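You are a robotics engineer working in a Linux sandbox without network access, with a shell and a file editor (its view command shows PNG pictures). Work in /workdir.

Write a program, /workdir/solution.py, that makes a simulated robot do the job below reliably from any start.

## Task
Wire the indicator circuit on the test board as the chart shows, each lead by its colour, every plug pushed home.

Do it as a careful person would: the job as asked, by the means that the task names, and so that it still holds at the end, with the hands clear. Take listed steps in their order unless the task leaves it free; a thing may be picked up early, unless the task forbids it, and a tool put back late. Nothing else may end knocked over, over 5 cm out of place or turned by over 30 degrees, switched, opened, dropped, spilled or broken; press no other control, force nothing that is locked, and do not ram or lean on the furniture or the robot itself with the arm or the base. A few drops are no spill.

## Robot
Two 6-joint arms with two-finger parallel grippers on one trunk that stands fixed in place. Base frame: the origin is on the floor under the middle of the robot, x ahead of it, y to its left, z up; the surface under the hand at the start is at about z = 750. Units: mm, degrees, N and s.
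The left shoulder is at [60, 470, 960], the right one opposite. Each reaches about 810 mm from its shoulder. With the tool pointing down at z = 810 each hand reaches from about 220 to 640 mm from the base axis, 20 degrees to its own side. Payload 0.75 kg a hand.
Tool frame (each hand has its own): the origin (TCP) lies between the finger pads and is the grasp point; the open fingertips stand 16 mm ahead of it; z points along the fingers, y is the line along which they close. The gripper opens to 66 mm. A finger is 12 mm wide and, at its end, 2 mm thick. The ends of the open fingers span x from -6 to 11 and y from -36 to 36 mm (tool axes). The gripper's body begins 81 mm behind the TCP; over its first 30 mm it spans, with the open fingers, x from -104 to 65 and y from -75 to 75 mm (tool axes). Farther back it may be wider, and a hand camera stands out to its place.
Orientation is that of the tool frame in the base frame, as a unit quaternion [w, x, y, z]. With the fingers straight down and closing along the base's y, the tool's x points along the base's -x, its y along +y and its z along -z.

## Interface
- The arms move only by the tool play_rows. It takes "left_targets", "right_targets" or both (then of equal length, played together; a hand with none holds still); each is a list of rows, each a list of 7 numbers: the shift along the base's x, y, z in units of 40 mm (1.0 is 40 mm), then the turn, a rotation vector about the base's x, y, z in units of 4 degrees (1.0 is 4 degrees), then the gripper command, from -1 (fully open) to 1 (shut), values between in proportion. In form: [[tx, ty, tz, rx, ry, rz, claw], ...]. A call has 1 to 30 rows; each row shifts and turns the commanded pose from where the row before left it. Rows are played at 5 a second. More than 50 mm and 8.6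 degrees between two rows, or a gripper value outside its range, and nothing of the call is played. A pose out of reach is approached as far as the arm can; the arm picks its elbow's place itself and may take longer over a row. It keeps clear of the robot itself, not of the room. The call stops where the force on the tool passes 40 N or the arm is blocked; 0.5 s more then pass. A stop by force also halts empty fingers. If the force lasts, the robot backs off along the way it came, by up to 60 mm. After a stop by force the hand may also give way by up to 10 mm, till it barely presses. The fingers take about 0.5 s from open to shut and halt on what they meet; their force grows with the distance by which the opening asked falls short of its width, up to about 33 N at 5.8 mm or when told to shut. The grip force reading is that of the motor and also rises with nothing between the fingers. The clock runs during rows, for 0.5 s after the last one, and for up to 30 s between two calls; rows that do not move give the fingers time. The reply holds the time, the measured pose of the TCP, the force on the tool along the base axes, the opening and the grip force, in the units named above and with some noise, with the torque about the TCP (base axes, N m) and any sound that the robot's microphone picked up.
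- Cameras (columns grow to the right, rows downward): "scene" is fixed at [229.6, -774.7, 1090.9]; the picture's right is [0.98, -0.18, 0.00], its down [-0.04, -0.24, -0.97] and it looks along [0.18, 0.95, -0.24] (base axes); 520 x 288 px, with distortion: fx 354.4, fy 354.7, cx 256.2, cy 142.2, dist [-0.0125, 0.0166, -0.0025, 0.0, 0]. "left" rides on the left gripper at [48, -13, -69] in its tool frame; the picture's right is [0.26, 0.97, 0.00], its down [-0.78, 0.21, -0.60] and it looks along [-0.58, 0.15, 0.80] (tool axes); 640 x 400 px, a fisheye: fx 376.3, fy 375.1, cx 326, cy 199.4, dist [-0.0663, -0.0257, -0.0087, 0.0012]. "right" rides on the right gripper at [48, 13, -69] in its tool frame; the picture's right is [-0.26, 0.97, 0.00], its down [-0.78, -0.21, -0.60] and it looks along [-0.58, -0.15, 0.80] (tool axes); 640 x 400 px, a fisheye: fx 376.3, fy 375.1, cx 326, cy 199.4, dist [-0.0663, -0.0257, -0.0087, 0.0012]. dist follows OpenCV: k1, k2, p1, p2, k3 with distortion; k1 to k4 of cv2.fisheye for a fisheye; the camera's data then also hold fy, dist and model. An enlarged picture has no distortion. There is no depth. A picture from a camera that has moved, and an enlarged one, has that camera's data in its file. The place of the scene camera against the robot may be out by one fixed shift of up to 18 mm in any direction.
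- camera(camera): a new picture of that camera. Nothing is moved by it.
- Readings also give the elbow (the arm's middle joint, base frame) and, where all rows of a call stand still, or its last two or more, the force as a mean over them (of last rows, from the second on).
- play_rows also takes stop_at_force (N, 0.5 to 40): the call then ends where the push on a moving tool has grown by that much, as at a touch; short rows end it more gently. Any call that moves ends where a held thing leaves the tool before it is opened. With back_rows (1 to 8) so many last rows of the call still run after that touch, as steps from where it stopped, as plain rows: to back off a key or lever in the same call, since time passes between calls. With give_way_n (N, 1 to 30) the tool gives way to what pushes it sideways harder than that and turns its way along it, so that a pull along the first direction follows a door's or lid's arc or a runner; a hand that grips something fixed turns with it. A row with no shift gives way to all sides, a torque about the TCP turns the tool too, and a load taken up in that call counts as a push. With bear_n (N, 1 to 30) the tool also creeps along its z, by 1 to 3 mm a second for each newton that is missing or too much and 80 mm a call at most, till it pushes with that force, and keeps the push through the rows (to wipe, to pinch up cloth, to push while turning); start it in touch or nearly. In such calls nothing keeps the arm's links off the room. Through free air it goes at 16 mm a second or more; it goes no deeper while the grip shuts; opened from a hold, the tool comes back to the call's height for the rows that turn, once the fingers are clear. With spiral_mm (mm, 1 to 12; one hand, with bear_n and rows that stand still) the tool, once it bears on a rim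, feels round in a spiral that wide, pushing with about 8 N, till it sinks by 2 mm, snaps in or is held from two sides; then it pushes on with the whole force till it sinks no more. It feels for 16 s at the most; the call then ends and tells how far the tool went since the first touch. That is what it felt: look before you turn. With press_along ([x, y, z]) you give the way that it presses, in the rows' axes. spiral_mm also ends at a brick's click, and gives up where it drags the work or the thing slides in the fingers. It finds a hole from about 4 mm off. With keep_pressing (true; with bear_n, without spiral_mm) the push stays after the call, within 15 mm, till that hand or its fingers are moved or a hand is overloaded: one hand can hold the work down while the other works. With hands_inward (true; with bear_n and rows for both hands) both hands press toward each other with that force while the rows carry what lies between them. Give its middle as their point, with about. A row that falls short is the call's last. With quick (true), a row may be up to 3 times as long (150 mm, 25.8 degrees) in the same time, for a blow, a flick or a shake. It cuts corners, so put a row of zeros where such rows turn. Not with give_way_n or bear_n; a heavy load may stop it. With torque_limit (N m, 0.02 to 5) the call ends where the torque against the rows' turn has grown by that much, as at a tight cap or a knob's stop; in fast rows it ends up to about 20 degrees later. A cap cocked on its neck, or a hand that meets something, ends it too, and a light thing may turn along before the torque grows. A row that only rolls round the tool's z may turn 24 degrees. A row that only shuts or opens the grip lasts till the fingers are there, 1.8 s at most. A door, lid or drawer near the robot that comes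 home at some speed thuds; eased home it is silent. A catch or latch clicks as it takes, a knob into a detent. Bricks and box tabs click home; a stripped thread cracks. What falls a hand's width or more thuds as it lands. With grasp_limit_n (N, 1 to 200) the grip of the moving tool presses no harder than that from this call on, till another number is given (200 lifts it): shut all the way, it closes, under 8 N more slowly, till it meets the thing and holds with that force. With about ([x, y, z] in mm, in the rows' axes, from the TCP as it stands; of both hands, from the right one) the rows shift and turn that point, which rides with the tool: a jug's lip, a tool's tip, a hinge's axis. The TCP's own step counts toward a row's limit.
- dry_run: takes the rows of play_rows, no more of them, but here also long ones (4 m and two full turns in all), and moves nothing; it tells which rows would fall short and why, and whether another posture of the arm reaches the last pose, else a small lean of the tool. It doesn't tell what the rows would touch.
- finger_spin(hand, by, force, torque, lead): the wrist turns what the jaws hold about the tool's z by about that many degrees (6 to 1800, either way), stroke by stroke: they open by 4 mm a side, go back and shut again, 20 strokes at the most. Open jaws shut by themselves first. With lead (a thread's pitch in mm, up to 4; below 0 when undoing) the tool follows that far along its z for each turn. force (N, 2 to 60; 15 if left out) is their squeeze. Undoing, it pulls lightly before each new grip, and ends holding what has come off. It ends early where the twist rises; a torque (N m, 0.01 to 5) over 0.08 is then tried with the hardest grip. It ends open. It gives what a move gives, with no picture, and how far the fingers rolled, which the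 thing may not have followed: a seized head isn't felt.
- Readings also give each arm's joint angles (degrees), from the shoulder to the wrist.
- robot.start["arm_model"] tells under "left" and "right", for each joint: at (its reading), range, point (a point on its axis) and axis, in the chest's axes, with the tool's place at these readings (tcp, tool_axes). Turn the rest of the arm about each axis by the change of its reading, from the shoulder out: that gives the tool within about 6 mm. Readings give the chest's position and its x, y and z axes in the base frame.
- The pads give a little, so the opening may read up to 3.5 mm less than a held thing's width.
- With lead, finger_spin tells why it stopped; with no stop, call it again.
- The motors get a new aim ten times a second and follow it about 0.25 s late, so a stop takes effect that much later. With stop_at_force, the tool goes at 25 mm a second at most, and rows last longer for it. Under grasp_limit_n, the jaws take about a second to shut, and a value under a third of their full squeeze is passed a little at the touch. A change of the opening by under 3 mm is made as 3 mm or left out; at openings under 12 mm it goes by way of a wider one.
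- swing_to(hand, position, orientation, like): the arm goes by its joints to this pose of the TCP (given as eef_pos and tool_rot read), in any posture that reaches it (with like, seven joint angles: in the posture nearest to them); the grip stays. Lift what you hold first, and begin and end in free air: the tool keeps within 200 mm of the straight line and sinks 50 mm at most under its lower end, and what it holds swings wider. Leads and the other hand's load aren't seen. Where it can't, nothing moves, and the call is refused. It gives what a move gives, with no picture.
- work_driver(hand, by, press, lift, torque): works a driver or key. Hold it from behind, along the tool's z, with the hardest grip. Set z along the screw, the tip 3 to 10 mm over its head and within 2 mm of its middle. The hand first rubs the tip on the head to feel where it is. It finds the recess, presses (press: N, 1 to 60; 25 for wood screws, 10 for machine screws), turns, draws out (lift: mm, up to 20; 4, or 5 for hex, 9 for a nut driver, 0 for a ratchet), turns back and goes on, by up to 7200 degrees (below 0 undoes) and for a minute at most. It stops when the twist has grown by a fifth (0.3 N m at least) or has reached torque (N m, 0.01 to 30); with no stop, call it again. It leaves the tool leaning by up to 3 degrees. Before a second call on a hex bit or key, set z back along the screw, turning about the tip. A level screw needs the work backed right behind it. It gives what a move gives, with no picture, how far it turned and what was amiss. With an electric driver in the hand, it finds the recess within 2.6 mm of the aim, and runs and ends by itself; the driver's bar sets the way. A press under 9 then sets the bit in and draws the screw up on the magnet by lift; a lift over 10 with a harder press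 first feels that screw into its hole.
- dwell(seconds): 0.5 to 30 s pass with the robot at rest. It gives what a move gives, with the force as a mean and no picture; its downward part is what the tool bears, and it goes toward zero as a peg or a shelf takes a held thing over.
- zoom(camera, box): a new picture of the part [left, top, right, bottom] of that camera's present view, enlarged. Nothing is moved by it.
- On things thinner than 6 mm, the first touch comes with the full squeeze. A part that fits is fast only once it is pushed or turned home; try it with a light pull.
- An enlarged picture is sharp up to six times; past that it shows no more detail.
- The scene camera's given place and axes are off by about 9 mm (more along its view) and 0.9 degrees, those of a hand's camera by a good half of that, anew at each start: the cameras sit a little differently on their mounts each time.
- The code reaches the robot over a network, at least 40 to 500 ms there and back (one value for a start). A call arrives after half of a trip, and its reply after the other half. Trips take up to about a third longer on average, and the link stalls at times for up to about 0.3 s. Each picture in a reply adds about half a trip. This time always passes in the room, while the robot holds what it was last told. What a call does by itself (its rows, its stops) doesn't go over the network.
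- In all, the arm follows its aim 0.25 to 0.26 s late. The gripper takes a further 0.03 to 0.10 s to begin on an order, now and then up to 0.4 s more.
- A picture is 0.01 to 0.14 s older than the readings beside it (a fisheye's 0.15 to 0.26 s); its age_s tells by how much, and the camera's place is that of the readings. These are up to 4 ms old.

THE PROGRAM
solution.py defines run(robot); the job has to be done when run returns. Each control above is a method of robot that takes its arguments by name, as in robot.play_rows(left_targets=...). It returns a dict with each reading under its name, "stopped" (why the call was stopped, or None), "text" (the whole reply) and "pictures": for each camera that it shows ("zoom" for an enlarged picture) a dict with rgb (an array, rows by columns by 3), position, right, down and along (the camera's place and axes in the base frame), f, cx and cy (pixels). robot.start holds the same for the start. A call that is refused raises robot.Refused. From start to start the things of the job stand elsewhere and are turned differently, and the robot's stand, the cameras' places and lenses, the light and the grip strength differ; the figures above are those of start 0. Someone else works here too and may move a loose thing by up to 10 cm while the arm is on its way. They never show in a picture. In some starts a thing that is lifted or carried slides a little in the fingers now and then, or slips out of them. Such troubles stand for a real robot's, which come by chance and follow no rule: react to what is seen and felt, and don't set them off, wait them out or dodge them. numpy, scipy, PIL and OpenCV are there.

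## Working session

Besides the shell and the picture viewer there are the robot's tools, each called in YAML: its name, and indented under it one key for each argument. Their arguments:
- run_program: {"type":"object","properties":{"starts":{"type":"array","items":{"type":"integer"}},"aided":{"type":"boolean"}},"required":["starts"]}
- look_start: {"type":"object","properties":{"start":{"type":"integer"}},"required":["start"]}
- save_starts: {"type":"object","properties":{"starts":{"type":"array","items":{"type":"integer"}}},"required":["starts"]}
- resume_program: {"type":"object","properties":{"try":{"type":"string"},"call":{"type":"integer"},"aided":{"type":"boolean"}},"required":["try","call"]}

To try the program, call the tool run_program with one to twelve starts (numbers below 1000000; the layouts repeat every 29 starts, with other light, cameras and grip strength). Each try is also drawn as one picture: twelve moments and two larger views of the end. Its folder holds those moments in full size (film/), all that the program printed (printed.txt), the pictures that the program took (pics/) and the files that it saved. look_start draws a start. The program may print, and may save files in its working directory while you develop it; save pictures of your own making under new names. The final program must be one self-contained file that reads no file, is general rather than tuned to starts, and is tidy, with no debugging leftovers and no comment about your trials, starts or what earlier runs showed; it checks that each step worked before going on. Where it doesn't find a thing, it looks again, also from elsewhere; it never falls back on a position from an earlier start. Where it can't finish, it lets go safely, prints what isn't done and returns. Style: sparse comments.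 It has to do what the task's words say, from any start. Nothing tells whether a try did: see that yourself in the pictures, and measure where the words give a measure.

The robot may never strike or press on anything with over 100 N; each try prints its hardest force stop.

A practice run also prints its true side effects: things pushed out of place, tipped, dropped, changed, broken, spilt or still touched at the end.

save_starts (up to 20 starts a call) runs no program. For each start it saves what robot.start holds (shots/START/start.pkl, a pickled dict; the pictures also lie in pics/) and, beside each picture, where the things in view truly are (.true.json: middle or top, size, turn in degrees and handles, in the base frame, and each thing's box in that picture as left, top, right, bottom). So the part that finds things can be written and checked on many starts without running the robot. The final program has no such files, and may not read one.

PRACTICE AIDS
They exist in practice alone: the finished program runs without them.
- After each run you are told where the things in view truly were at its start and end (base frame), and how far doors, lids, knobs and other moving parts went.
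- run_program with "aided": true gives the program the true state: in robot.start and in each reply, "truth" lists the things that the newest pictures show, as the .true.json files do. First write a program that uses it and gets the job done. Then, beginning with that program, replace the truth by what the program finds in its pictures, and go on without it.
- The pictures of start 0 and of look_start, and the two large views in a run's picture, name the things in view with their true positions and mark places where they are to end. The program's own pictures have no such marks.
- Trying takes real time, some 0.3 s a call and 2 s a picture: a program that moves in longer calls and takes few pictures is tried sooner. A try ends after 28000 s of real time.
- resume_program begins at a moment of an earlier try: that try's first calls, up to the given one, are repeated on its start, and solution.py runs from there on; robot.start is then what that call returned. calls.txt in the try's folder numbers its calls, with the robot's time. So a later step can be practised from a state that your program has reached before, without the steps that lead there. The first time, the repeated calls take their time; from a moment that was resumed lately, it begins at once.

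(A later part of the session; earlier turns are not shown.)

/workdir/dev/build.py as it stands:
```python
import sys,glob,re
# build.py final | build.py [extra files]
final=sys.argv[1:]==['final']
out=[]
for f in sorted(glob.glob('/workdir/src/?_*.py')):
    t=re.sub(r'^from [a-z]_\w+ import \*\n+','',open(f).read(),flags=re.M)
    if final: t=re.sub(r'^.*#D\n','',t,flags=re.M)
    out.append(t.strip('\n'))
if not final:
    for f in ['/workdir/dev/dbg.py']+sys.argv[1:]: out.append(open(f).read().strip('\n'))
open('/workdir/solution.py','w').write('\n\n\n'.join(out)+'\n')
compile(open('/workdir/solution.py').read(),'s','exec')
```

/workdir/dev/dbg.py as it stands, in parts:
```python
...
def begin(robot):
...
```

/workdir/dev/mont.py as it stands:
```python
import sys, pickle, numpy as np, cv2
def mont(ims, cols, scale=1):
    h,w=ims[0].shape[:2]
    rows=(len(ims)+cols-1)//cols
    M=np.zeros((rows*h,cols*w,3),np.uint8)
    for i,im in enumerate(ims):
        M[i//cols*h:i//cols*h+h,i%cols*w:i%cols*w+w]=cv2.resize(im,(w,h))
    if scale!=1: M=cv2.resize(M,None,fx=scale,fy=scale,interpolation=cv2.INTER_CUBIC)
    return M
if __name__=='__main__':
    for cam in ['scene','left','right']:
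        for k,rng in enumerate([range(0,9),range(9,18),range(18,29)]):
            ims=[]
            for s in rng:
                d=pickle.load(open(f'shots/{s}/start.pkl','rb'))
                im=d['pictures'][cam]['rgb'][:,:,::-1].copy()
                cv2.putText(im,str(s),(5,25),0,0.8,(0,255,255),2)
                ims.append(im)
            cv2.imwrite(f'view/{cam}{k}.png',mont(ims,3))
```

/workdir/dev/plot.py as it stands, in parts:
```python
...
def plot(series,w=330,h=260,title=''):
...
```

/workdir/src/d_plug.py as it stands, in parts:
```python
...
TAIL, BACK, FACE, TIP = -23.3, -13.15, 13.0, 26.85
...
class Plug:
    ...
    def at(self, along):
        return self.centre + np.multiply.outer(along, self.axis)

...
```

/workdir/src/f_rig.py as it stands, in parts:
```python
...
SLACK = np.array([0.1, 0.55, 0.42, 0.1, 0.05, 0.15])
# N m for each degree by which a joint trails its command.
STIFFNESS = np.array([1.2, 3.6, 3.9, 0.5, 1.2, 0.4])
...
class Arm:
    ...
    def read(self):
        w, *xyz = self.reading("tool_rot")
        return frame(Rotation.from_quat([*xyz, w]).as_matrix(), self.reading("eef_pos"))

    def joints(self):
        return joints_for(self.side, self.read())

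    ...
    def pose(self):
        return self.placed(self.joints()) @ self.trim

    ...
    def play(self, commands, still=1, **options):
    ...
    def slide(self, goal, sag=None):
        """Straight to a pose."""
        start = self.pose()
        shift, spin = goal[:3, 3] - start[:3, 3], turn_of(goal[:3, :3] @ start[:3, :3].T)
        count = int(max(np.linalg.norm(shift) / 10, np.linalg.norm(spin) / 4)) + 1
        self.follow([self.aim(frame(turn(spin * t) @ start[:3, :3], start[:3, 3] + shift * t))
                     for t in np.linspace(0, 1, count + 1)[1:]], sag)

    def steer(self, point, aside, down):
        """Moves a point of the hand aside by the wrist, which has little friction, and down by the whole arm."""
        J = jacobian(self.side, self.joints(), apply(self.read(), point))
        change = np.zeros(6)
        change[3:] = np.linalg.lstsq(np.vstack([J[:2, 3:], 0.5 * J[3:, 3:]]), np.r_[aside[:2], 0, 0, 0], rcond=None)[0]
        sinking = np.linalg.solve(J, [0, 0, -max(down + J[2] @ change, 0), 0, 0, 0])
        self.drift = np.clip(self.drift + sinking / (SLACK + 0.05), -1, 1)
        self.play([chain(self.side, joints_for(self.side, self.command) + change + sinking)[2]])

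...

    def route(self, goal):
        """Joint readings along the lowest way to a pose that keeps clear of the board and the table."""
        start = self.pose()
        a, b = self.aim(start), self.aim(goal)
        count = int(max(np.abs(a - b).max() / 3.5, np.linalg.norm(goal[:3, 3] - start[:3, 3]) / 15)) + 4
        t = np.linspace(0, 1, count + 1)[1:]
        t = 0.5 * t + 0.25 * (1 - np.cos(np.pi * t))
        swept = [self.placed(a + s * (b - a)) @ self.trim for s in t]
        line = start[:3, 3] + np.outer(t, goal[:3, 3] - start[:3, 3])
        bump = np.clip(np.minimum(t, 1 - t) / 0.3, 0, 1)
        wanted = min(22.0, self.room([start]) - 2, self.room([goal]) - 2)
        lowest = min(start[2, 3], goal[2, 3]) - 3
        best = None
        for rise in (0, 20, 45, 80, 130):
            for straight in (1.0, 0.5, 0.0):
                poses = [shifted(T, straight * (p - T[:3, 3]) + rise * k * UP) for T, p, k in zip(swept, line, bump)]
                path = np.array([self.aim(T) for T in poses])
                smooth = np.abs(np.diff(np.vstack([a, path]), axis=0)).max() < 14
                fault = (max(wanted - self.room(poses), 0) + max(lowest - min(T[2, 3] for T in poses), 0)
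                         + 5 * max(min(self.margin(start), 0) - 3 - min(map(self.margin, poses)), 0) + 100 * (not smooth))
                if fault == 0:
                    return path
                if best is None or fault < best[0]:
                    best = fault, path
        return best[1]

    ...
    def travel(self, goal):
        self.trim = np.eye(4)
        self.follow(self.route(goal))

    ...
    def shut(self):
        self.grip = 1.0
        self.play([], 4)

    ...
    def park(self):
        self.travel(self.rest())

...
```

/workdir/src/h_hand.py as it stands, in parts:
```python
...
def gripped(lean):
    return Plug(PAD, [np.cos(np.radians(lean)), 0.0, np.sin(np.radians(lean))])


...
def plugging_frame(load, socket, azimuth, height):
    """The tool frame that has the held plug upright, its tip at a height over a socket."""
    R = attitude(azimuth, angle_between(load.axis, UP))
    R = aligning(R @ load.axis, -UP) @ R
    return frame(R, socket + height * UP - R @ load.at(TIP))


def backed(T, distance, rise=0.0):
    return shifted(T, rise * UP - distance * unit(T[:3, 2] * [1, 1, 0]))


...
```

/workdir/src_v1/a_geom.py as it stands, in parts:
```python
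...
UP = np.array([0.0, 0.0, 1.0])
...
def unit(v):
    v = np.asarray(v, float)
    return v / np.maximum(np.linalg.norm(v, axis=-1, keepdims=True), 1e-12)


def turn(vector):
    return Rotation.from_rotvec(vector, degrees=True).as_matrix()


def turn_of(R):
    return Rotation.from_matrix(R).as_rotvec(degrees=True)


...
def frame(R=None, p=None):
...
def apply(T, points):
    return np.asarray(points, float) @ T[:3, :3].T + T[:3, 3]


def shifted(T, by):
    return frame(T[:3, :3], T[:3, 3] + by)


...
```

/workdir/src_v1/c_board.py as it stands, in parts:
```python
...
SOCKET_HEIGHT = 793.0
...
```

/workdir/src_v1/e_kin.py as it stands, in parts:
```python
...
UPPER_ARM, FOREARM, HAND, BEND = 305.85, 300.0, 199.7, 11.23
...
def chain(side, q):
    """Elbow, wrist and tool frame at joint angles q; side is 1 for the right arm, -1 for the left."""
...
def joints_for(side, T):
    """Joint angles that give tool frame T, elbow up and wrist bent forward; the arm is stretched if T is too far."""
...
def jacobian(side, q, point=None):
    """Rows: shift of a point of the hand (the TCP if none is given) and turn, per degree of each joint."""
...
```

View /workdir/view/a.png

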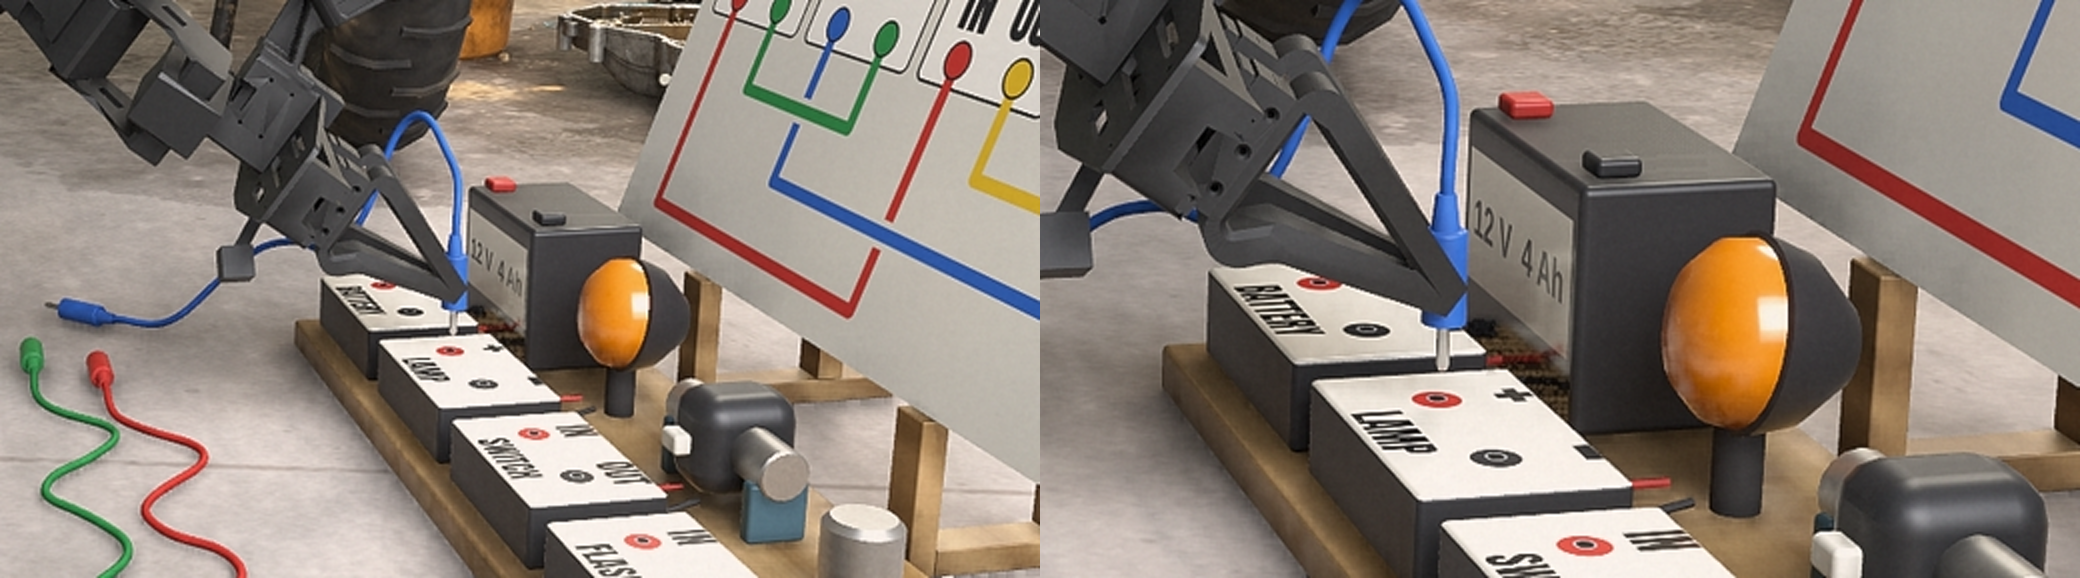

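```bash
cd /workdir && python3 - <<'E'
def sub(f,a,b,c=1):
    t=open(f).read(); assert a in t,(f,a); open(f,'w').write(t.replace(a,b,c))
f='src/f_rig.py'
t=open(f).read()
a=t.index('    def steer'); b=t.index('    def route')
t=t[:a]+'''    def nudge(self, point, move, down=0.0):
        """Shifts a point of the hand by the joints that have little friction, and lowers it by the whole arm."""
        J = jacobian(self.side, self.joints(), apply(self.read(), point))
        change = np.linalg.solve(J, [0, 0, -down, 0, 0, 0])
        change[FINE] += np.linalg.lstsq(np.vstack([J[:3, FINE], 0.25 * J[3:, FINE]]), np.r_[move, 0, 0, 0], rcond=None)[0]
        drift = np.clip(self.drift * (FINE | (down > 0)) + change / PAR['ramp'], -1, 1)
        command = joints_for(self.side, self.command) + change + SLACK * (drift - self.drift)
        self.drift = drift
        self.play([chain(self.side, command)[2]], PAR['still'])

    def steer(self, point, target, within=0.3):
        """Brings a point of the hand to a place a few mm away."""
        for _ in range(8):
            miss = target - apply(self.pose(), point)
            TRACE.append(miss)  #D
            if np.linalg.norm(miss) < within:
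                break
            self.nudge(point, PAR['gain'] * miss * min(1.0, 5.0 / np.linalg.norm(miss)))

'''+t[b:]
t=t.replace('''# N m for each degree''','''FINE = np.array([True, False, False, True, True, True])
# N m for each degree''')
open(f,'w').write(t)
E
cat > dev/x7.py <<'E'
PAR = {}; TRACE = []
def raised(T, angle):
    wrist = apply(T, [0, 0, -HAND]); R = turn(angle * unit(np.cross(T[:3, 2], UP)))
    return frame(R @ T[:3, :3], wrist + R @ (T[:3, 3] - wrist))
def run(robot):
    rig = begin(robot); rig.state[0] = 523; rig.state[1] = -30
    for a in rig.arms: a.park()
    rng = np.random.default_rng(int(abs(robot.start['left_eef_pos'][0]) * 10)); out = []
    base = SLACK.copy()
    V = [dict(ramp=.05, still=1, gain=1., s=[.1, .55, .42, .1, .05, .15]), dict(ramp=.05, still=1, gain=1., s=[.2, .55, .42, .2, .08, .3]),
         dict(ramp=.05, still=3, gain=1., s=[.2, .55, .42, .2, .08, .3]), dict(ramp=.12, still=2, gain=.8, s=[.25, .55, .42, .25, .1, .35])]
    load = gripped(38); tip = load.at(TIP)
    for arm in rig.arms:
        arm.shut()
        for k in range(8):
            v = V[k % 4]; PAR.update(v); SLACK[:] = v['s']
            y = -arm.side * rng.uniform(-70, 300); az = arm.side * max(8, 8 + 0.3 * (y * arm.side))
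            S = np.array([523, y, SOCKET_HEIGHT + 70])
            T = plugging_frame(load, S, az, 0)
            arm.travel(backed(T, 65, 16))
            arm.slide(shifted(raised(T, 2.2), 5 * UP)); e0 = apply(arm.pose(), tip) - apply(shifted(raised(T, 2.2), 5 * UP), tip)
            arm.slide(raised(T, 2.2)); e1 = apply(arm.pose(), tip) - apply(raised(T, 2.2), tip)
            tr = []
            for tg in (S + [1.5, 0, 3.5], S + rng.normal(0, .5, 3) * [1, 1, 0] - [0, 0, .3]):
                TRACE.clear(); arm.steer(tip, tg); tr.append(np.array(TRACE + [tg - apply(arm.pose(), tip)]))
            tilt = turn_of(arm.pose()[:3, :3] @ T[:3, :3].T); arm.play([], 8)
            out.append((k % 4, y * arm.side, e0, e1, tr, tilt, tg - apply(arm.pose(), tip)))
        arm.park()
    pickle.dump(out, open('out.pkl', 'wb'))
E
python3 dev/build.py dev/x7.py
```

```text
(no output)
```

run_program:
  starts: [0,1,2,3]
  aided: true

```text
start 0: the program ran to its end; ended at 442 s after 308 calls; force stops 0; side effects: none; picture: runs/027_start0/film.png
truly, at the start (base frame, mm): red lead middle [376.0, -19.0, 753.0]; red plug middle [369.0, 161.0, 756.0], turned 7.0 degrees; red plug middle [354.0, -197.0, 756.0], turned -10.0 degrees; yellow lead middle [274.0, -49.0, 753.0]; yellow plug middle [256.0, 130.0, 756.0], turned 8.0 degrees; yellow plug middle [262.0, -228.0, 756.0], turned -7.0 degrees; blue lead middle [423.0, 84.0, 753.0]; blue plug middle [377.0, 258.0, 756.0], turned 17.0 degrees; blue plug middle [440.0, -95.0, 756.0], turned 2.0 degrees; green lead middle [337.0, 10.0, 753.0]; green plug middle [336.0, 190.0, 756.0], turned 4.0 degrees; green plug middle [308.0, -167.0, 756.0], turned -11.0 degrees
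truly, at the end (base frame, mm): red lead middle [376.0, -19.0, 753.0]; red plug middle [369.0, 161.0, 756.0], turned 7.0 degrees; red plug middle [354.0, -197.0, 756.0], turned -10.0 degrees; yellow lead middle [274.0, -49.0, 753.0]; yellow plug middle [256.0, 130.0, 756.0], turned 8.0 degrees; yellow plug middle [262.0, -228.0, 756.0], turned -7.0 degrees; blue lead middle [423.0, 84.0, 753.0]; blue plug middle [377.0, 258.0, 756.0], turned 17.0 degrees; blue plug middle [440.0, -95.0, 756.0], turned 2.0 degrees; green lead middle [337.0, 10.0, 753.0]; green plug middle [336.0, 190.0, 756.0], turned 4.0 degrees; green plug middle [308.0, -167.0, 756.0], turned -11.0 degrees

start 1: the program ran to its end; ended at 444 s after 310 calls; force stops 0; side effects: none; picture: runs/027_start1/film.png
truly, at the start (base frame, mm): red lead middle [390.0, 57.0, 753.0]; red plug middle [377.0, 237.0, 756.0], turned 11.0 degrees; red plug middle [373.0, -121.0, 756.0], turned -8.0 degrees; yellow lead middle [343.0, 132.0, 753.0]; yellow plug middle [368.0, 311.0, 756.0], turned -5.0 degrees; yellow plug middle [290.0, -39.0, 756.0], turned -22.0 degrees; blue lead middle [441.0, -25.0, 753.0]; blue plug middle [416.0, 153.0, 756.0], turned 11.0 degrees; blue plug middle [436.0, -205.0, 756.0], turned -6.0 degrees; green lead middle [331.0, -25.0, 754.0]; green plug middle [301.0, 154.0, 756.0], turned 5.0 degrees; green plug middle [289.0, -204.0, 756.0], turned -3.0 degrees
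truly, at the end (base frame, mm): red lead middle [390.0, 57.0, 753.0]; red plug middle [377.0, 237.0, 756.0], turned 11.0 degrees; red plug middle [373.0, -121.0, 756.0], turned -8.0 degrees; yellow lead middle [343.0, 132.0, 753.0]; yellow plug middle [368.0, 311.0, 756.0], turned -5.0 degrees; yellow plug middle [290.0, -39.0, 756.0], turned -22.0 degrees; blue lead middle [441.0, -25.0, 753.0]; blue plug middle [416.0, 153.0, 756.0], turned 11.0 degrees; blue plug middle [436.0, -205.0, 756.0], turned -6.0 degrees; green lead middle [331.0, -25.0, 754.0]; green plug middle [301.0, 154.0, 756.0], turned 5.0 degrees; green plug middle [289.0, -204.0, 756.0], turned -3.0 degrees

start 2: the program ran to its end; ended at 429 s after 297 calls; force stops 0; side effects: none; picture: runs/027_start2/film.png
truly, at the start (base frame, mm): red lead middle [462.0, 187.0, 753.0]; red plug middle [481.0, 375.0, 756.0], turned -9.0 degrees; red plug middle [400.0, 26.0, 756.0], turned -20.0 degrees; yellow lead middle [276.0, 63.0, 753.0]; yellow plug middle [266.0, 242.0, 756.0], turned 6.0 degrees; yellow plug middle [257.0, -116.0, 756.0], turned -9.0 degrees; blue lead middle [398.0, 96.0, 753.0]; blue plug middle [379.0, 275.0, 756.0], turned 9.0 degrees; blue plug middle [387.0, -83.0, 756.0], turned -7.0 degrees; green lead middle [350.0, 131.0, 753.0]; green plug middle [335.0, 309.0, 756.0], turned 9.0 degrees; green plug middle [336.0, -49.0, 756.0], turned -7.0 degrees
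truly, at the end (base frame, mm): red lead middle [462.0, 187.0, 753.0]; red plug middle [481.0, 375.0, 756.0], turned -9.0 degrees; red plug middle [400.0, 26.0, 756.0], turned -20.0 degrees; yellow lead middle [276.0, 63.0, 753.0]; yellow plug middle [266.0, 242.0, 756.0], turned 6.0 degrees; yellow plug middle [257.0, -116.0, 756.0], turned -9.0 degrees; blue lead middle [398.0, 96.0, 753.0]; blue plug middle [379.0, 275.0, 756.0], turned 9.0 degrees; blue plug middle [387.0, -83.0, 756.0], turned -7.0 degrees; green lead middle [350.0, 131.0, 753.0]; green plug middle [335.0, 309.0, 756.0], turned 9.0 degrees; green plug middle [336.0, -49.0, 756.0], turned -7.0 degrees

start 3: the program ran to its end; ended at 501 s after 311 calls; force stops 0; side effects: none; picture: runs/027_start3/film.png
truly, at the start (base frame, mm): red lead middle [416.0, 104.0, 754.0]; red plug middle [408.0, 281.0, 756.0], turned 1.0 degrees; red plug middle [392.0, -71.0, 757.0], turned 23.0 degrees; yellow lead middle [307.0, 114.0, 753.0]; yellow plug middle [298.0, 294.0, 756.0], turned 5.0 degrees; yellow plug middle [286.0, -64.0, 756.0], turned -10.0 degrees; blue lead middle [421.0, 69.0, 753.0]; blue plug middle [377.0, 241.0, 756.0], turned 11.0 degrees; blue plug middle [434.0, -108.0, 756.0], turned 5.0 degrees; green lead middle [394.0, -31.0, 753.0]; green plug middle [359.0, 141.0, 756.0], turned 14.0 degrees; green plug middle [373.0, -205.0, 756.0], turned -7.0 degrees
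truly, at the end (base frame, mm): red lead middle [416.0, 104.0, 754.0]; red plug middle [408.0, 281.0, 756.0], turned 1.0 degrees; red plug middle [392.0, -71.0, 757.0], turned 23.0 degrees; yellow lead middle [307.0, 114.0, 753.0]; yellow plug middle [298.0, 294.0, 756.0], turned 5.0 degrees; yellow plug middle [286.0, -64.0, 756.0], turned -10.0 degrees; blue lead middle [421.0, 69.0, 753.0]; blue plug middle [377.0, 241.0, 756.0], turned 11.0 degrees; blue plug middle [434.0, -108.0, 756.0], turned 5.0 degrees; green lead middle [394.0, -31.0, 753.0]; green plug middle [359.0, 141.0, 756.0], turned 14.0 degrees; green plug middle [373.0, -205.0, 756.0], turned -7.0 degrees
```

```bash
cd /workdir/dev && cat > an7.py <<'E'
from util import *
O=sum([pickle.load(open(f,'rb')) for f in glob.glob(f'/workdir/runs/{sys.argv[1]}_*/out.pkl')],[])
rms=lambda a:np.sqrt(np.mean(np.square(a),0))
for v in sorted({o[0] for o in O}):
    o=[x for x in O if x[0]==v]
    print(v,len(o),'e0',np.mean([x[2] for x in o],0),rms([x[2] for x in o]),'e1',np.mean([x[3] for x in o],0),rms([x[3] for x in o]))
    for k in (0,1): print('   calls %.1f'%np.mean([len(x[4][k])-2 for x in o]),'by step',[round(float(rms([np.linalg.norm(x[4][k][min(j,len(x[4][k])-1)]) for x in o])),2) for j in range(9)])
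    print('   tilt',rms([x[5] for x in o]),'after wait',rms([x[6] for x in o]))
for x in O[1:8:2]: print(x[0],round(x[1]),x[4][1].round(1).tolist())
E
python3 an7.py 027
```

```text
0 16 e0 [-1.46  0.04 -1.99] [1.93 1.49 2.38] e1 [ 0.64 -0.06  0.59] [0.98 1.25 1.14]
   calls 6.8 by step [6.52, 3.61, 1.48, 1.69, 1.37, 1.18, 1.26, 1.41, 1.64]
   calls 6.4 by step [4.02, 2.59, 1.08, 1.2, 1.81, 1.27, 1.44, 1.6, 1.1]
   tilt [0.35 0.45 0.46] after wait [0.79 0.74 0.43]
1 16 e0 [-1.5  -0.02 -1.47] [1.86 1.55 2.31] e1 [0.7  0.21 0.71] [1.29 0.94 1.2 ]
   calls 6.0 by step [6.57, 2.56, 1.48, 1.31, 1.17, 0.96, 1.11, 1.18, 1.43]
   calls 6.6 by step [4.48, 1.9, 1.17, 1.54, 1.43, 1.1, 1.22, 1.31, 1.32]
   tilt [0.47 0.43 0.51] after wait [0.64 0.67 0.87]
2 16 e0 [-1.37 -0.24 -1.63] [1.62 1.05 2.23] e1 [ 1.02 -0.36  0.65] [1.17 1.11 1.  ]
   calls 7.0 by step [6.75, 2.66, 1.31, 2.04, 1.69, 1.84, 1.23, 1.79, 1.41]
   calls 6.6 by step [4.74, 1.93, 1.07, 1.61, 1.29, 1.15, 1.26, 1.27, 1.05]
   tilt [0.31 0.42 0.5 ] after wait [0.61 0.56 0.55]
3 16 e0 [-0.68 -0.24 -1.56] [1.11 1.14 2.44] e1 [1.07 0.35 1.46] [1.15 1.3  1.65]
   calls 6.4 by step [7.31, 3.16, 1.36, 1.33, 1.62, 1.24, 1.39, 1.6, 1.42]
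   calls 6.1 by step [4.55, 2.06, 1.66, 1.38, 1.28, 1.2, 1.19, 1.01, 1.45]
   tilt [0.29 0.45 0.35] after wait [0.98 0.71 0.84]
1 58 [[-1.8, 0.5, -3.7], [-0.9, 0.5, -0.7], [-1.1, 0.2, -1.1], [1.0, -1.2, -0.4], [0.1, -0.9, -0.9], [0.1, 1.1, 0.6], [-0.4, 0.0, -1.9], [-1.5, -0.7, -1.1], [0.8, 0.8, 1.7]]
3 -16 [[-1.5, -0.2, -4.9], [-0.1, 1.1, 0.0], [-0.2, 1.1, 0.0], [0.4, -1.9, 0.6], [-0.7, 1.1, -0.5], [-0.3, 0.6, 0.2], [0.1, 0.7, 0.5], [-1.2, -0.7, -1.3], [0.1, -0.5, 0.2]]
1 -110 [[-1.2, 1.8, -3.8], [-0.0, -0.8, -0.6], [-0.8, -0.1, -0.6], [-0.7, 0.6, -0.3], [1.1, -0.1, 0.7], [-0.2, -0.6, -0.4], [-0.9, -0.2, -0.6], [0.8, 0.6, 1.0], [-0.4, 1.3, -0.2]]
3 -70 [[-1.5, 0.6, -4.1], [-1.1, -0.3, -0.7], [0.6, 2.1, 1.1], [-1.1, -0.1, -0.8], [0.8, 0.2, 0.4], [0.7, -1.3, 0.1], [-0.5, 0.7, 0.1], [-0.6, 0.4, -0.3], [-0.7, 0.6, -0.3]]
```

```bash
cd /workdir && cat > dev/x8.py <<'E'
PAR = dict(ramp=.05, still=1, gain=1.); TRACE = []
def run(robot):
    rig = begin(robot); rig.state[0] = 523; rig.state[1] = -30
    for a in rig.arms: a.park()
    load = gripped(38); out = []; rng = np.random.default_rng(0)
    arm = rig.arms[0]; arm.shut()
    T = plugging_frame(load, np.array([523, -60, SOCKET_HEIGHT + 90]), 8, 0)
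    arm.travel(T); q0 = joints_for(1, arm.command) - SLACK * arm.drift
    def go(qs, tag, still=1):
        arm.play([chain(1, q)[2] for q in qs], still); out.append((tag, qs[-1] - q0, arm.joints() - q0, rig.reply['t'], arm.read()))
    def dither(q, amp, n=12, hold=2):
        return [q + amp * (-1) ** k * (1 - k / n) for k in range(n) for _ in range(hold)] + [q]
    A = np.array([.5, 1.1, 1., .6, .3, .8])
    go(dither(q0, A), 'init')
    for j, step, n in ((0, .04, 14), (4, .04, 10), (3, .06, 12), (2, .08, 12)):
        for k in [*range(1, n + 1), *range(n - 1, -n - 1, -1), *range(-n + 1, 1)]:
            go([q0 + np.eye(6)[j] * step * k], j)
    for k in range(10): go([q0], 'wait')
    for name, amp, n, hold in (('d1', A, 12, 2), ('d2', A, 24, 1), ('d3', A * .6, 12, 2)):
        for k in range(10):
            go(dither(q0 + rng.normal(0, .15, 6), amp, n, hold), name)
    pickle.dump(out, open('out.pkl', 'wb'))
E
python3 dev/build.py dev/x8.py
```

```text
(no output)
```

run_program:
  starts: [0]
  aided: true

```text
start 0: the program ran to its end; ended at 397 s after 238 calls; force stops 0; side effects: none; picture: runs/028_start0/film.png
truly, at the start (base frame, mm): red lead middle [376.0, -19.0, 753.0]; red plug middle [369.0, 161.0, 756.0], turned 7.0 degrees; red plug middle [354.0, -197.0, 756.0], turned -10.0 degrees; yellow lead middle [274.0, -49.0, 753.0]; yellow plug middle [256.0, 130.0, 756.0], turned 8.0 degrees; yellow plug middle [262.0, -228.0, 756.0], turned -7.0 degrees; blue lead middle [423.0, 84.0, 753.0]; blue plug middle [377.0, 258.0, 756.0], turned 17.0 degrees; blue plug middle [440.0, -95.0, 756.0], turned 2.0 degrees; green lead middle [337.0, 10.0, 753.0]; green plug middle [336.0, 190.0, 756.0], turned 4.0 degrees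; green plug middle [308.0, -167.0, 756.0], turned -11.0 degrees
truly, at the end (base frame, mm): red lead middle [376.0, -19.0, 753.0]; red plug middle [369.0, 161.0, 756.0], turned 7.0 degrees; red plug middle [354.0, -197.0, 756.0], turned -10.0 degrees; yellow lead middle [274.0, -49.0, 753.0]; yellow plug middle [256.0, 130.0, 756.0], turned 8.0 degrees; yellow plug middle [262.0, -228.0, 756.0], turned -7.0 degrees; blue lead middle [423.0, 84.0, 753.0]; blue plug middle [377.0, 258.0, 756.0], turned 17.0 degrees; blue plug middle [440.0, -95.0, 756.0], turned 2.0 degrees; green lead middle [337.0, 10.0, 753.0]; green plug middle [336.0, 190.0, 756.0], turned 4.0 degrees; green plug middle [308.0, -167.0, 756.0], turned -11.0 degrees
```

```bash
cd /workdir/dev && cat plot.py | head -20; python3 - <<'E'
from util import *
O=pickle.load(open('/workdir/runs/028_start0/out.pkl','rb'))
b=O[0][2]
for j in (0,4,3,2):
    o=[x for x in O if x[0]==j]
    print(j,'cmd',' '.join('%d'%round(100*x[1][j]) for x in o)); print('  read',' '.join('%d'%round(100*(x[2][j]-b[j])) for x in o))
    print('  others std',np.std([x[2] for x in o],0))
print('wait',np.array([x[4][:3,3]-O[0][4][:3,3] for x in O if x[0]=='wait']).round(1).tolist())
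for n in ('d1','d2','d3'):
    e=np.array([x[2]-x[1] for x in O if x[0]==n]); print(n,e.mean(0),e.std(0))
E
```

```text
import numpy as np, cv2
def plot(series,w=330,h=260,title=''):
    im=np.full((h,w,3),255,np.uint8); X=np.concatenate([s[0] for s in series]); Y=np.concatenate([s[1] for s in series])
    x0,x1,y0,y1=X.min(),X.max()+1e-6,Y.min(),Y.max()+1e-6
    for k,(x,y) in enumerate(series):
        p=np.int32(np.stack([15+(np.array(x)-x0)/(x1-x0)*(w-30),h-15-(np.array(y)-y0)/(y1-y0)*(h-40)],1)); c=[(0,0,220),(0,150,0),(220,0,0),(0,150,200),(150,0,150),(0,0,0)][k%6]
        cv2.polylines(im,[p],False,c,1,cv2.LINE_AA)
        for q in p: cv2.circle(im,tuple(q),2,c,-1)
    cv2.putText(im,f'{title} x{x0:.1f}..{x1:.1f} y{y0:.1f}..{y1:.1f}',(3,14),0,.45,(0,0,0),1); return im
0 cmd 4 8 12 16 20 24 28 32 36 40 44 48 52 56 52 48 44 40 36 32 28 24 20 16 12 8 4 0 -4 -8 -12 -16 -20 -24 -28 -32 -36 -40 -44 -48 -52 -56 -52 -48 -44 -40 -36 -32 -28 -24 -20 -16 -12 -8 -4 0
  read 0 6 7 7 12 10 17 23 24 38 39 36 44 50 51 47 47 49 48 48 47 49 48 43 42 41 39 39 26 25 19 19 10 9 -4 -5 -7 -7 -20 -19 -19 -23 -23 -24 -25 -25 -26 -23 -26 -24 -23 -24 -24 -19 -18 -10
  others std [0.28 0.03 0.08 0.28 0.16 0.33]
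4 cmd 4 8 12 16 20 24 28 32 36 40 36 32 28 24 20 16 12 8 4 0 -4 -8 -12 -16 -20 -24 -28 -32 -36 -40 -36 -32 -28 -24 -20 -16 -12 -8 -4 0
  read 19 19 20 41 41 67 68 69 70 71 72 73 74 74 75 76 77 51 52 51 52 53 53 32 18 18 18 7 4 4 4 4 -17 -18 -17 -18 -18 -19 -20 -20
  others std [0.06 0.03 0.07 0.13 0.34 0.08]
3 cmd 6 12 18 24 30 36 42 48 54 60 66 72 66 60 54 48 42 36 30 24 18 12 6 0 -6 -12 -18 -24 -30 -36 -42 -48 -54 -60 -66 -72 -66 -60 -54 -48 -42 -36 -30 -24 -18 -12 -6 0
  read -1 10 11 12 60 60 60 55 55 55 110 85 88 89 111 121 122 104 0 -4 -8 -8 -10 -13 -15 -11 -9 -11 -13 -13 -13 -13 -13 -15 -92 -93 -93 -36 -36 -36 -36 -38 -39 -41 5 5 4 0
  others std [0.02 0.04 0.08 0.54 0.22 0.25]
2 cmd 8 16 24 32 40 48 56 64 72 80 88 96 88 80 72 64 56 48 40 32 24 16 8 0 -8 -16 -24 -32 -40 -48 -56 -64 -72 -80 -88 -96 -88 -80 -72 -64 -56 -48 -40 -32 -24 -16 -8 0
  read 13 18 19 11 16 14 11 18 21 65 67 68 60 63 58 72 72 77 68 43 41 39 36 42 16 3 3 10 9 -6 -7 -24 -25 -21 -42 -73 -71 -66 -80 -79 -75 -80 -61 -52 -46 -47 -44 -38
  others std [0.03 0.04 0.49 0.26 0.18 0.27]
wait [[0.5, 1.0, 2.6], [0.5, 1.0, 2.5], [0.4, 0.9, 2.4], [0.4, 0.9, 2.3], [0.4, 0.8, 2.3], [0.4, 0.8, 2.2], [0.4, 0.8, 2.1], [0.2, 0.5, 2.2], [0.2, 0.5, 2.2], [0.2, 0.4, 2.1]]
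d1 [-0.13  0.47  0.92 -0.67 -0.73  0.34] [0.05 0.09 0.11 0.35 0.16 0.33]
d2 [-0.11  0.5   0.74 -0.54 -0.58  0.07] [0.04 0.08 0.15 0.24 0.15 0.29]
d3 [-0.17  0.38  0.8  -0.58 -0.73  0.05] [0.06 0.09 0.18 0.13 0.2  0.14]
```

```bash
cd /workdir/dev && python3 - <<'E'
from util import *
from h_hand import *
from plot import plot
O=pickle.load(open('/workdir/runs/028_start0/out.pkl','rb'))
q0=joints_for(1,O[0][4])-O[0][2]; print(q0)
ims=[]
for j in (0,4,3,2):
    o=[x for x in O if x[0]==j]; n=np.arange(len(o))
    C=np.array([chain(1,q0+x[1])[2][:3,3]-chain(1,q0)[2][:3,3] for x in o]); P=np.array([x[4][:3,3]-o[0][4][:3,3] for x in o])
    ims.append(plot([(n,C[:,k]) for k in range(3)],420,260,f'cmd{j}')); ims.append(plot([(n,P[:,k]) for k in range(3)],420,260,'tcp'))
    Q=np.array([x[2]-o[0][2] for x in o]); ims.append(plot([(n,Q[:,k]) for k in range(6)],420,260,'joints'))
cv2.imwrite('/workdir/view/a.png',mont(ims,3))
E
```

```text
[ 52.27  35.36  81.54 -60.85  38.61  85.18]
```

View /workdir/view/a.png

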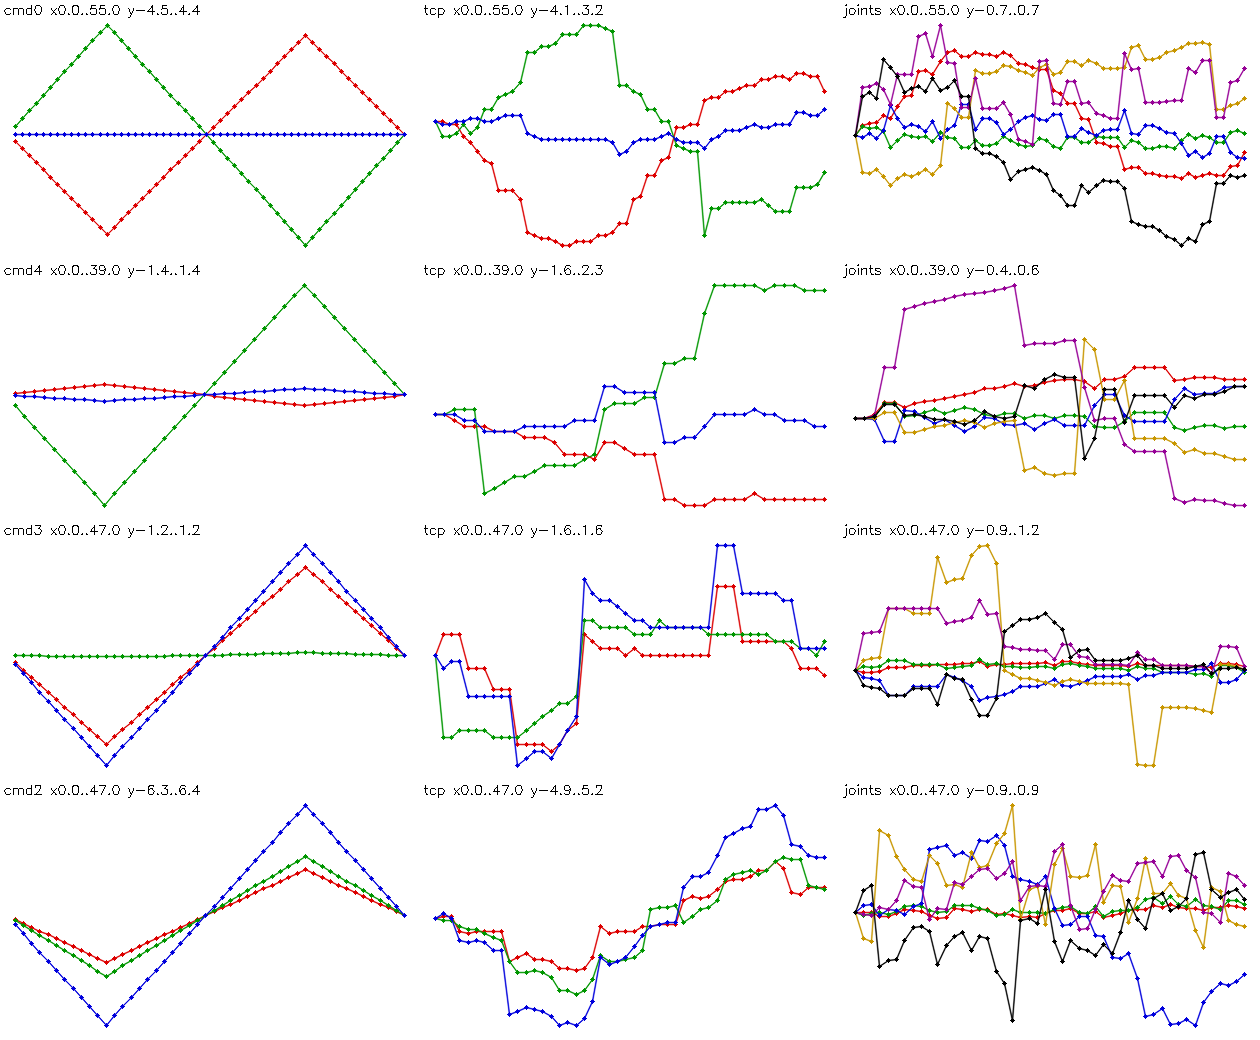

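```bash
cd /workdir && cat > dev/x8.py <<'E'
PAR = dict(ramp=.05, still=1, gain=1.); TRACE = []
def run(robot):
    rig = begin(robot); rig.state[0] = 523; rig.state[1] = -30
    for a in rig.arms: a.park()
    load = gripped(38); out = []; rng = np.random.default_rng(0)
    arm = rig.arms[0]; arm.shut()
    T = plugging_frame(load, np.array([523, -60, SOCKET_HEIGHT + 90]), 8, 0)
    arm.travel(T); q0 = joints_for(1, arm.command) - SLACK * arm.drift
    def go(qs, tag, still=1, **o):
        arm.play([chain(1, q)[2] for q in qs], still, **o); out.append((tag, qs[-1] - q0, arm.joints() - q0, rig.reply['t'], arm.read(), rig.reply['right_joint angles']))
    go([q0], 'init'); E = np.eye(6)
    for name in ('roll', 'big', 'plain', 'stop'):
        for j, step, n in ((4, .06, 7), (3, .12, 7)):
            for k in [*range(1, n + 1), *range(n - 1, -n - 1, -1), *range(-n + 1, 1)]:
                q = q0 + E[j] * step * k
                pre = dict(roll=[q + 4 * E[5]], big=[q + 3 * E[j]] * 2, plain=[], stop=[])[name]
                go(pre + [q], (name, j), 2, **(dict(stop_at_force=30) if name == 'stop' else {}))
    pickle.dump(out, open('out.pkl', 'wb'))
E
python3 dev/build.py dev/x8.py
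```

```text
(no output)
```

run_program:
  starts: [0]
  aided: true

```text
start 0: the program ran to its end; ended at 316 s after 230 calls; force stops 0; side effects: none; picture: runs/029_start0/film.png
truly, at the start (base frame, mm): red lead middle [376.0, -19.0, 753.0]; red plug middle [369.0, 161.0, 756.0], turned 7.0 degrees; red plug middle [354.0, -197.0, 756.0], turned -10.0 degrees; yellow lead middle [274.0, -49.0, 753.0]; yellow plug middle [256.0, 130.0, 756.0], turned 8.0 degrees; yellow plug middle [262.0, -228.0, 756.0], turned -7.0 degrees; blue lead middle [423.0, 84.0, 753.0]; blue plug middle [377.0, 258.0, 756.0], turned 17.0 degrees; blue plug middle [440.0, -95.0, 756.0], turned 2.0 degrees; green lead middle [337.0, 10.0, 753.0]; green plug middle [336.0, 190.0, 756.0], turned 4.0 degrees; green plug middle [308.0, -167.0, 756.0], turned -11.0 degrees
truly, at the end (base frame, mm): red lead middle [376.0, -19.0, 753.0]; red plug middle [369.0, 161.0, 756.0], turned 7.0 degrees; red plug middle [354.0, -197.0, 756.0], turned -10.0 degrees; yellow lead middle [274.0, -49.0, 753.0]; yellow plug middle [256.0, 130.0, 756.0], turned 8.0 degrees; yellow plug middle [262.0, -228.0, 756.0], turned -7.0 degrees; blue lead middle [423.0, 84.0, 753.0]; blue plug middle [377.0, 258.0, 756.0], turned 17.0 degrees; blue plug middle [440.0, -95.0, 756.0], turned 2.0 degrees; green lead middle [337.0, 10.0, 753.0]; green plug middle [336.0, 190.0, 756.0], turned 4.0 degrees; green plug middle [308.0, -167.0, 756.0], turned -11.0 degrees
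```

```bash
cd /workdir/dev && python3 - <<'E'
from util import *
from h_hand import *
from plot import plot
O=pickle.load(open('/workdir/runs/029_start0/out.pkl','rb'))
ims=[]
for j in (4,3):
  for name in ('roll','big','plain','stop'):
    o=[x for x in O if x[0]==(name,j)]; n=np.arange(len(o))
    Q=np.array([x[5] for x in o])[:,[0,1,3,4,5,6]]; Q-=Q.mean(0)
    ims.append(plot([(n,[x[1][j] for x in o])]+[(n,Q[:,k]) for k in (j,7-j)],380,260,f'{name}{j}'))
cv2.imwrite('/workdir/view/a.png',mont(ims,4))
E
```

```text
(no output)
```

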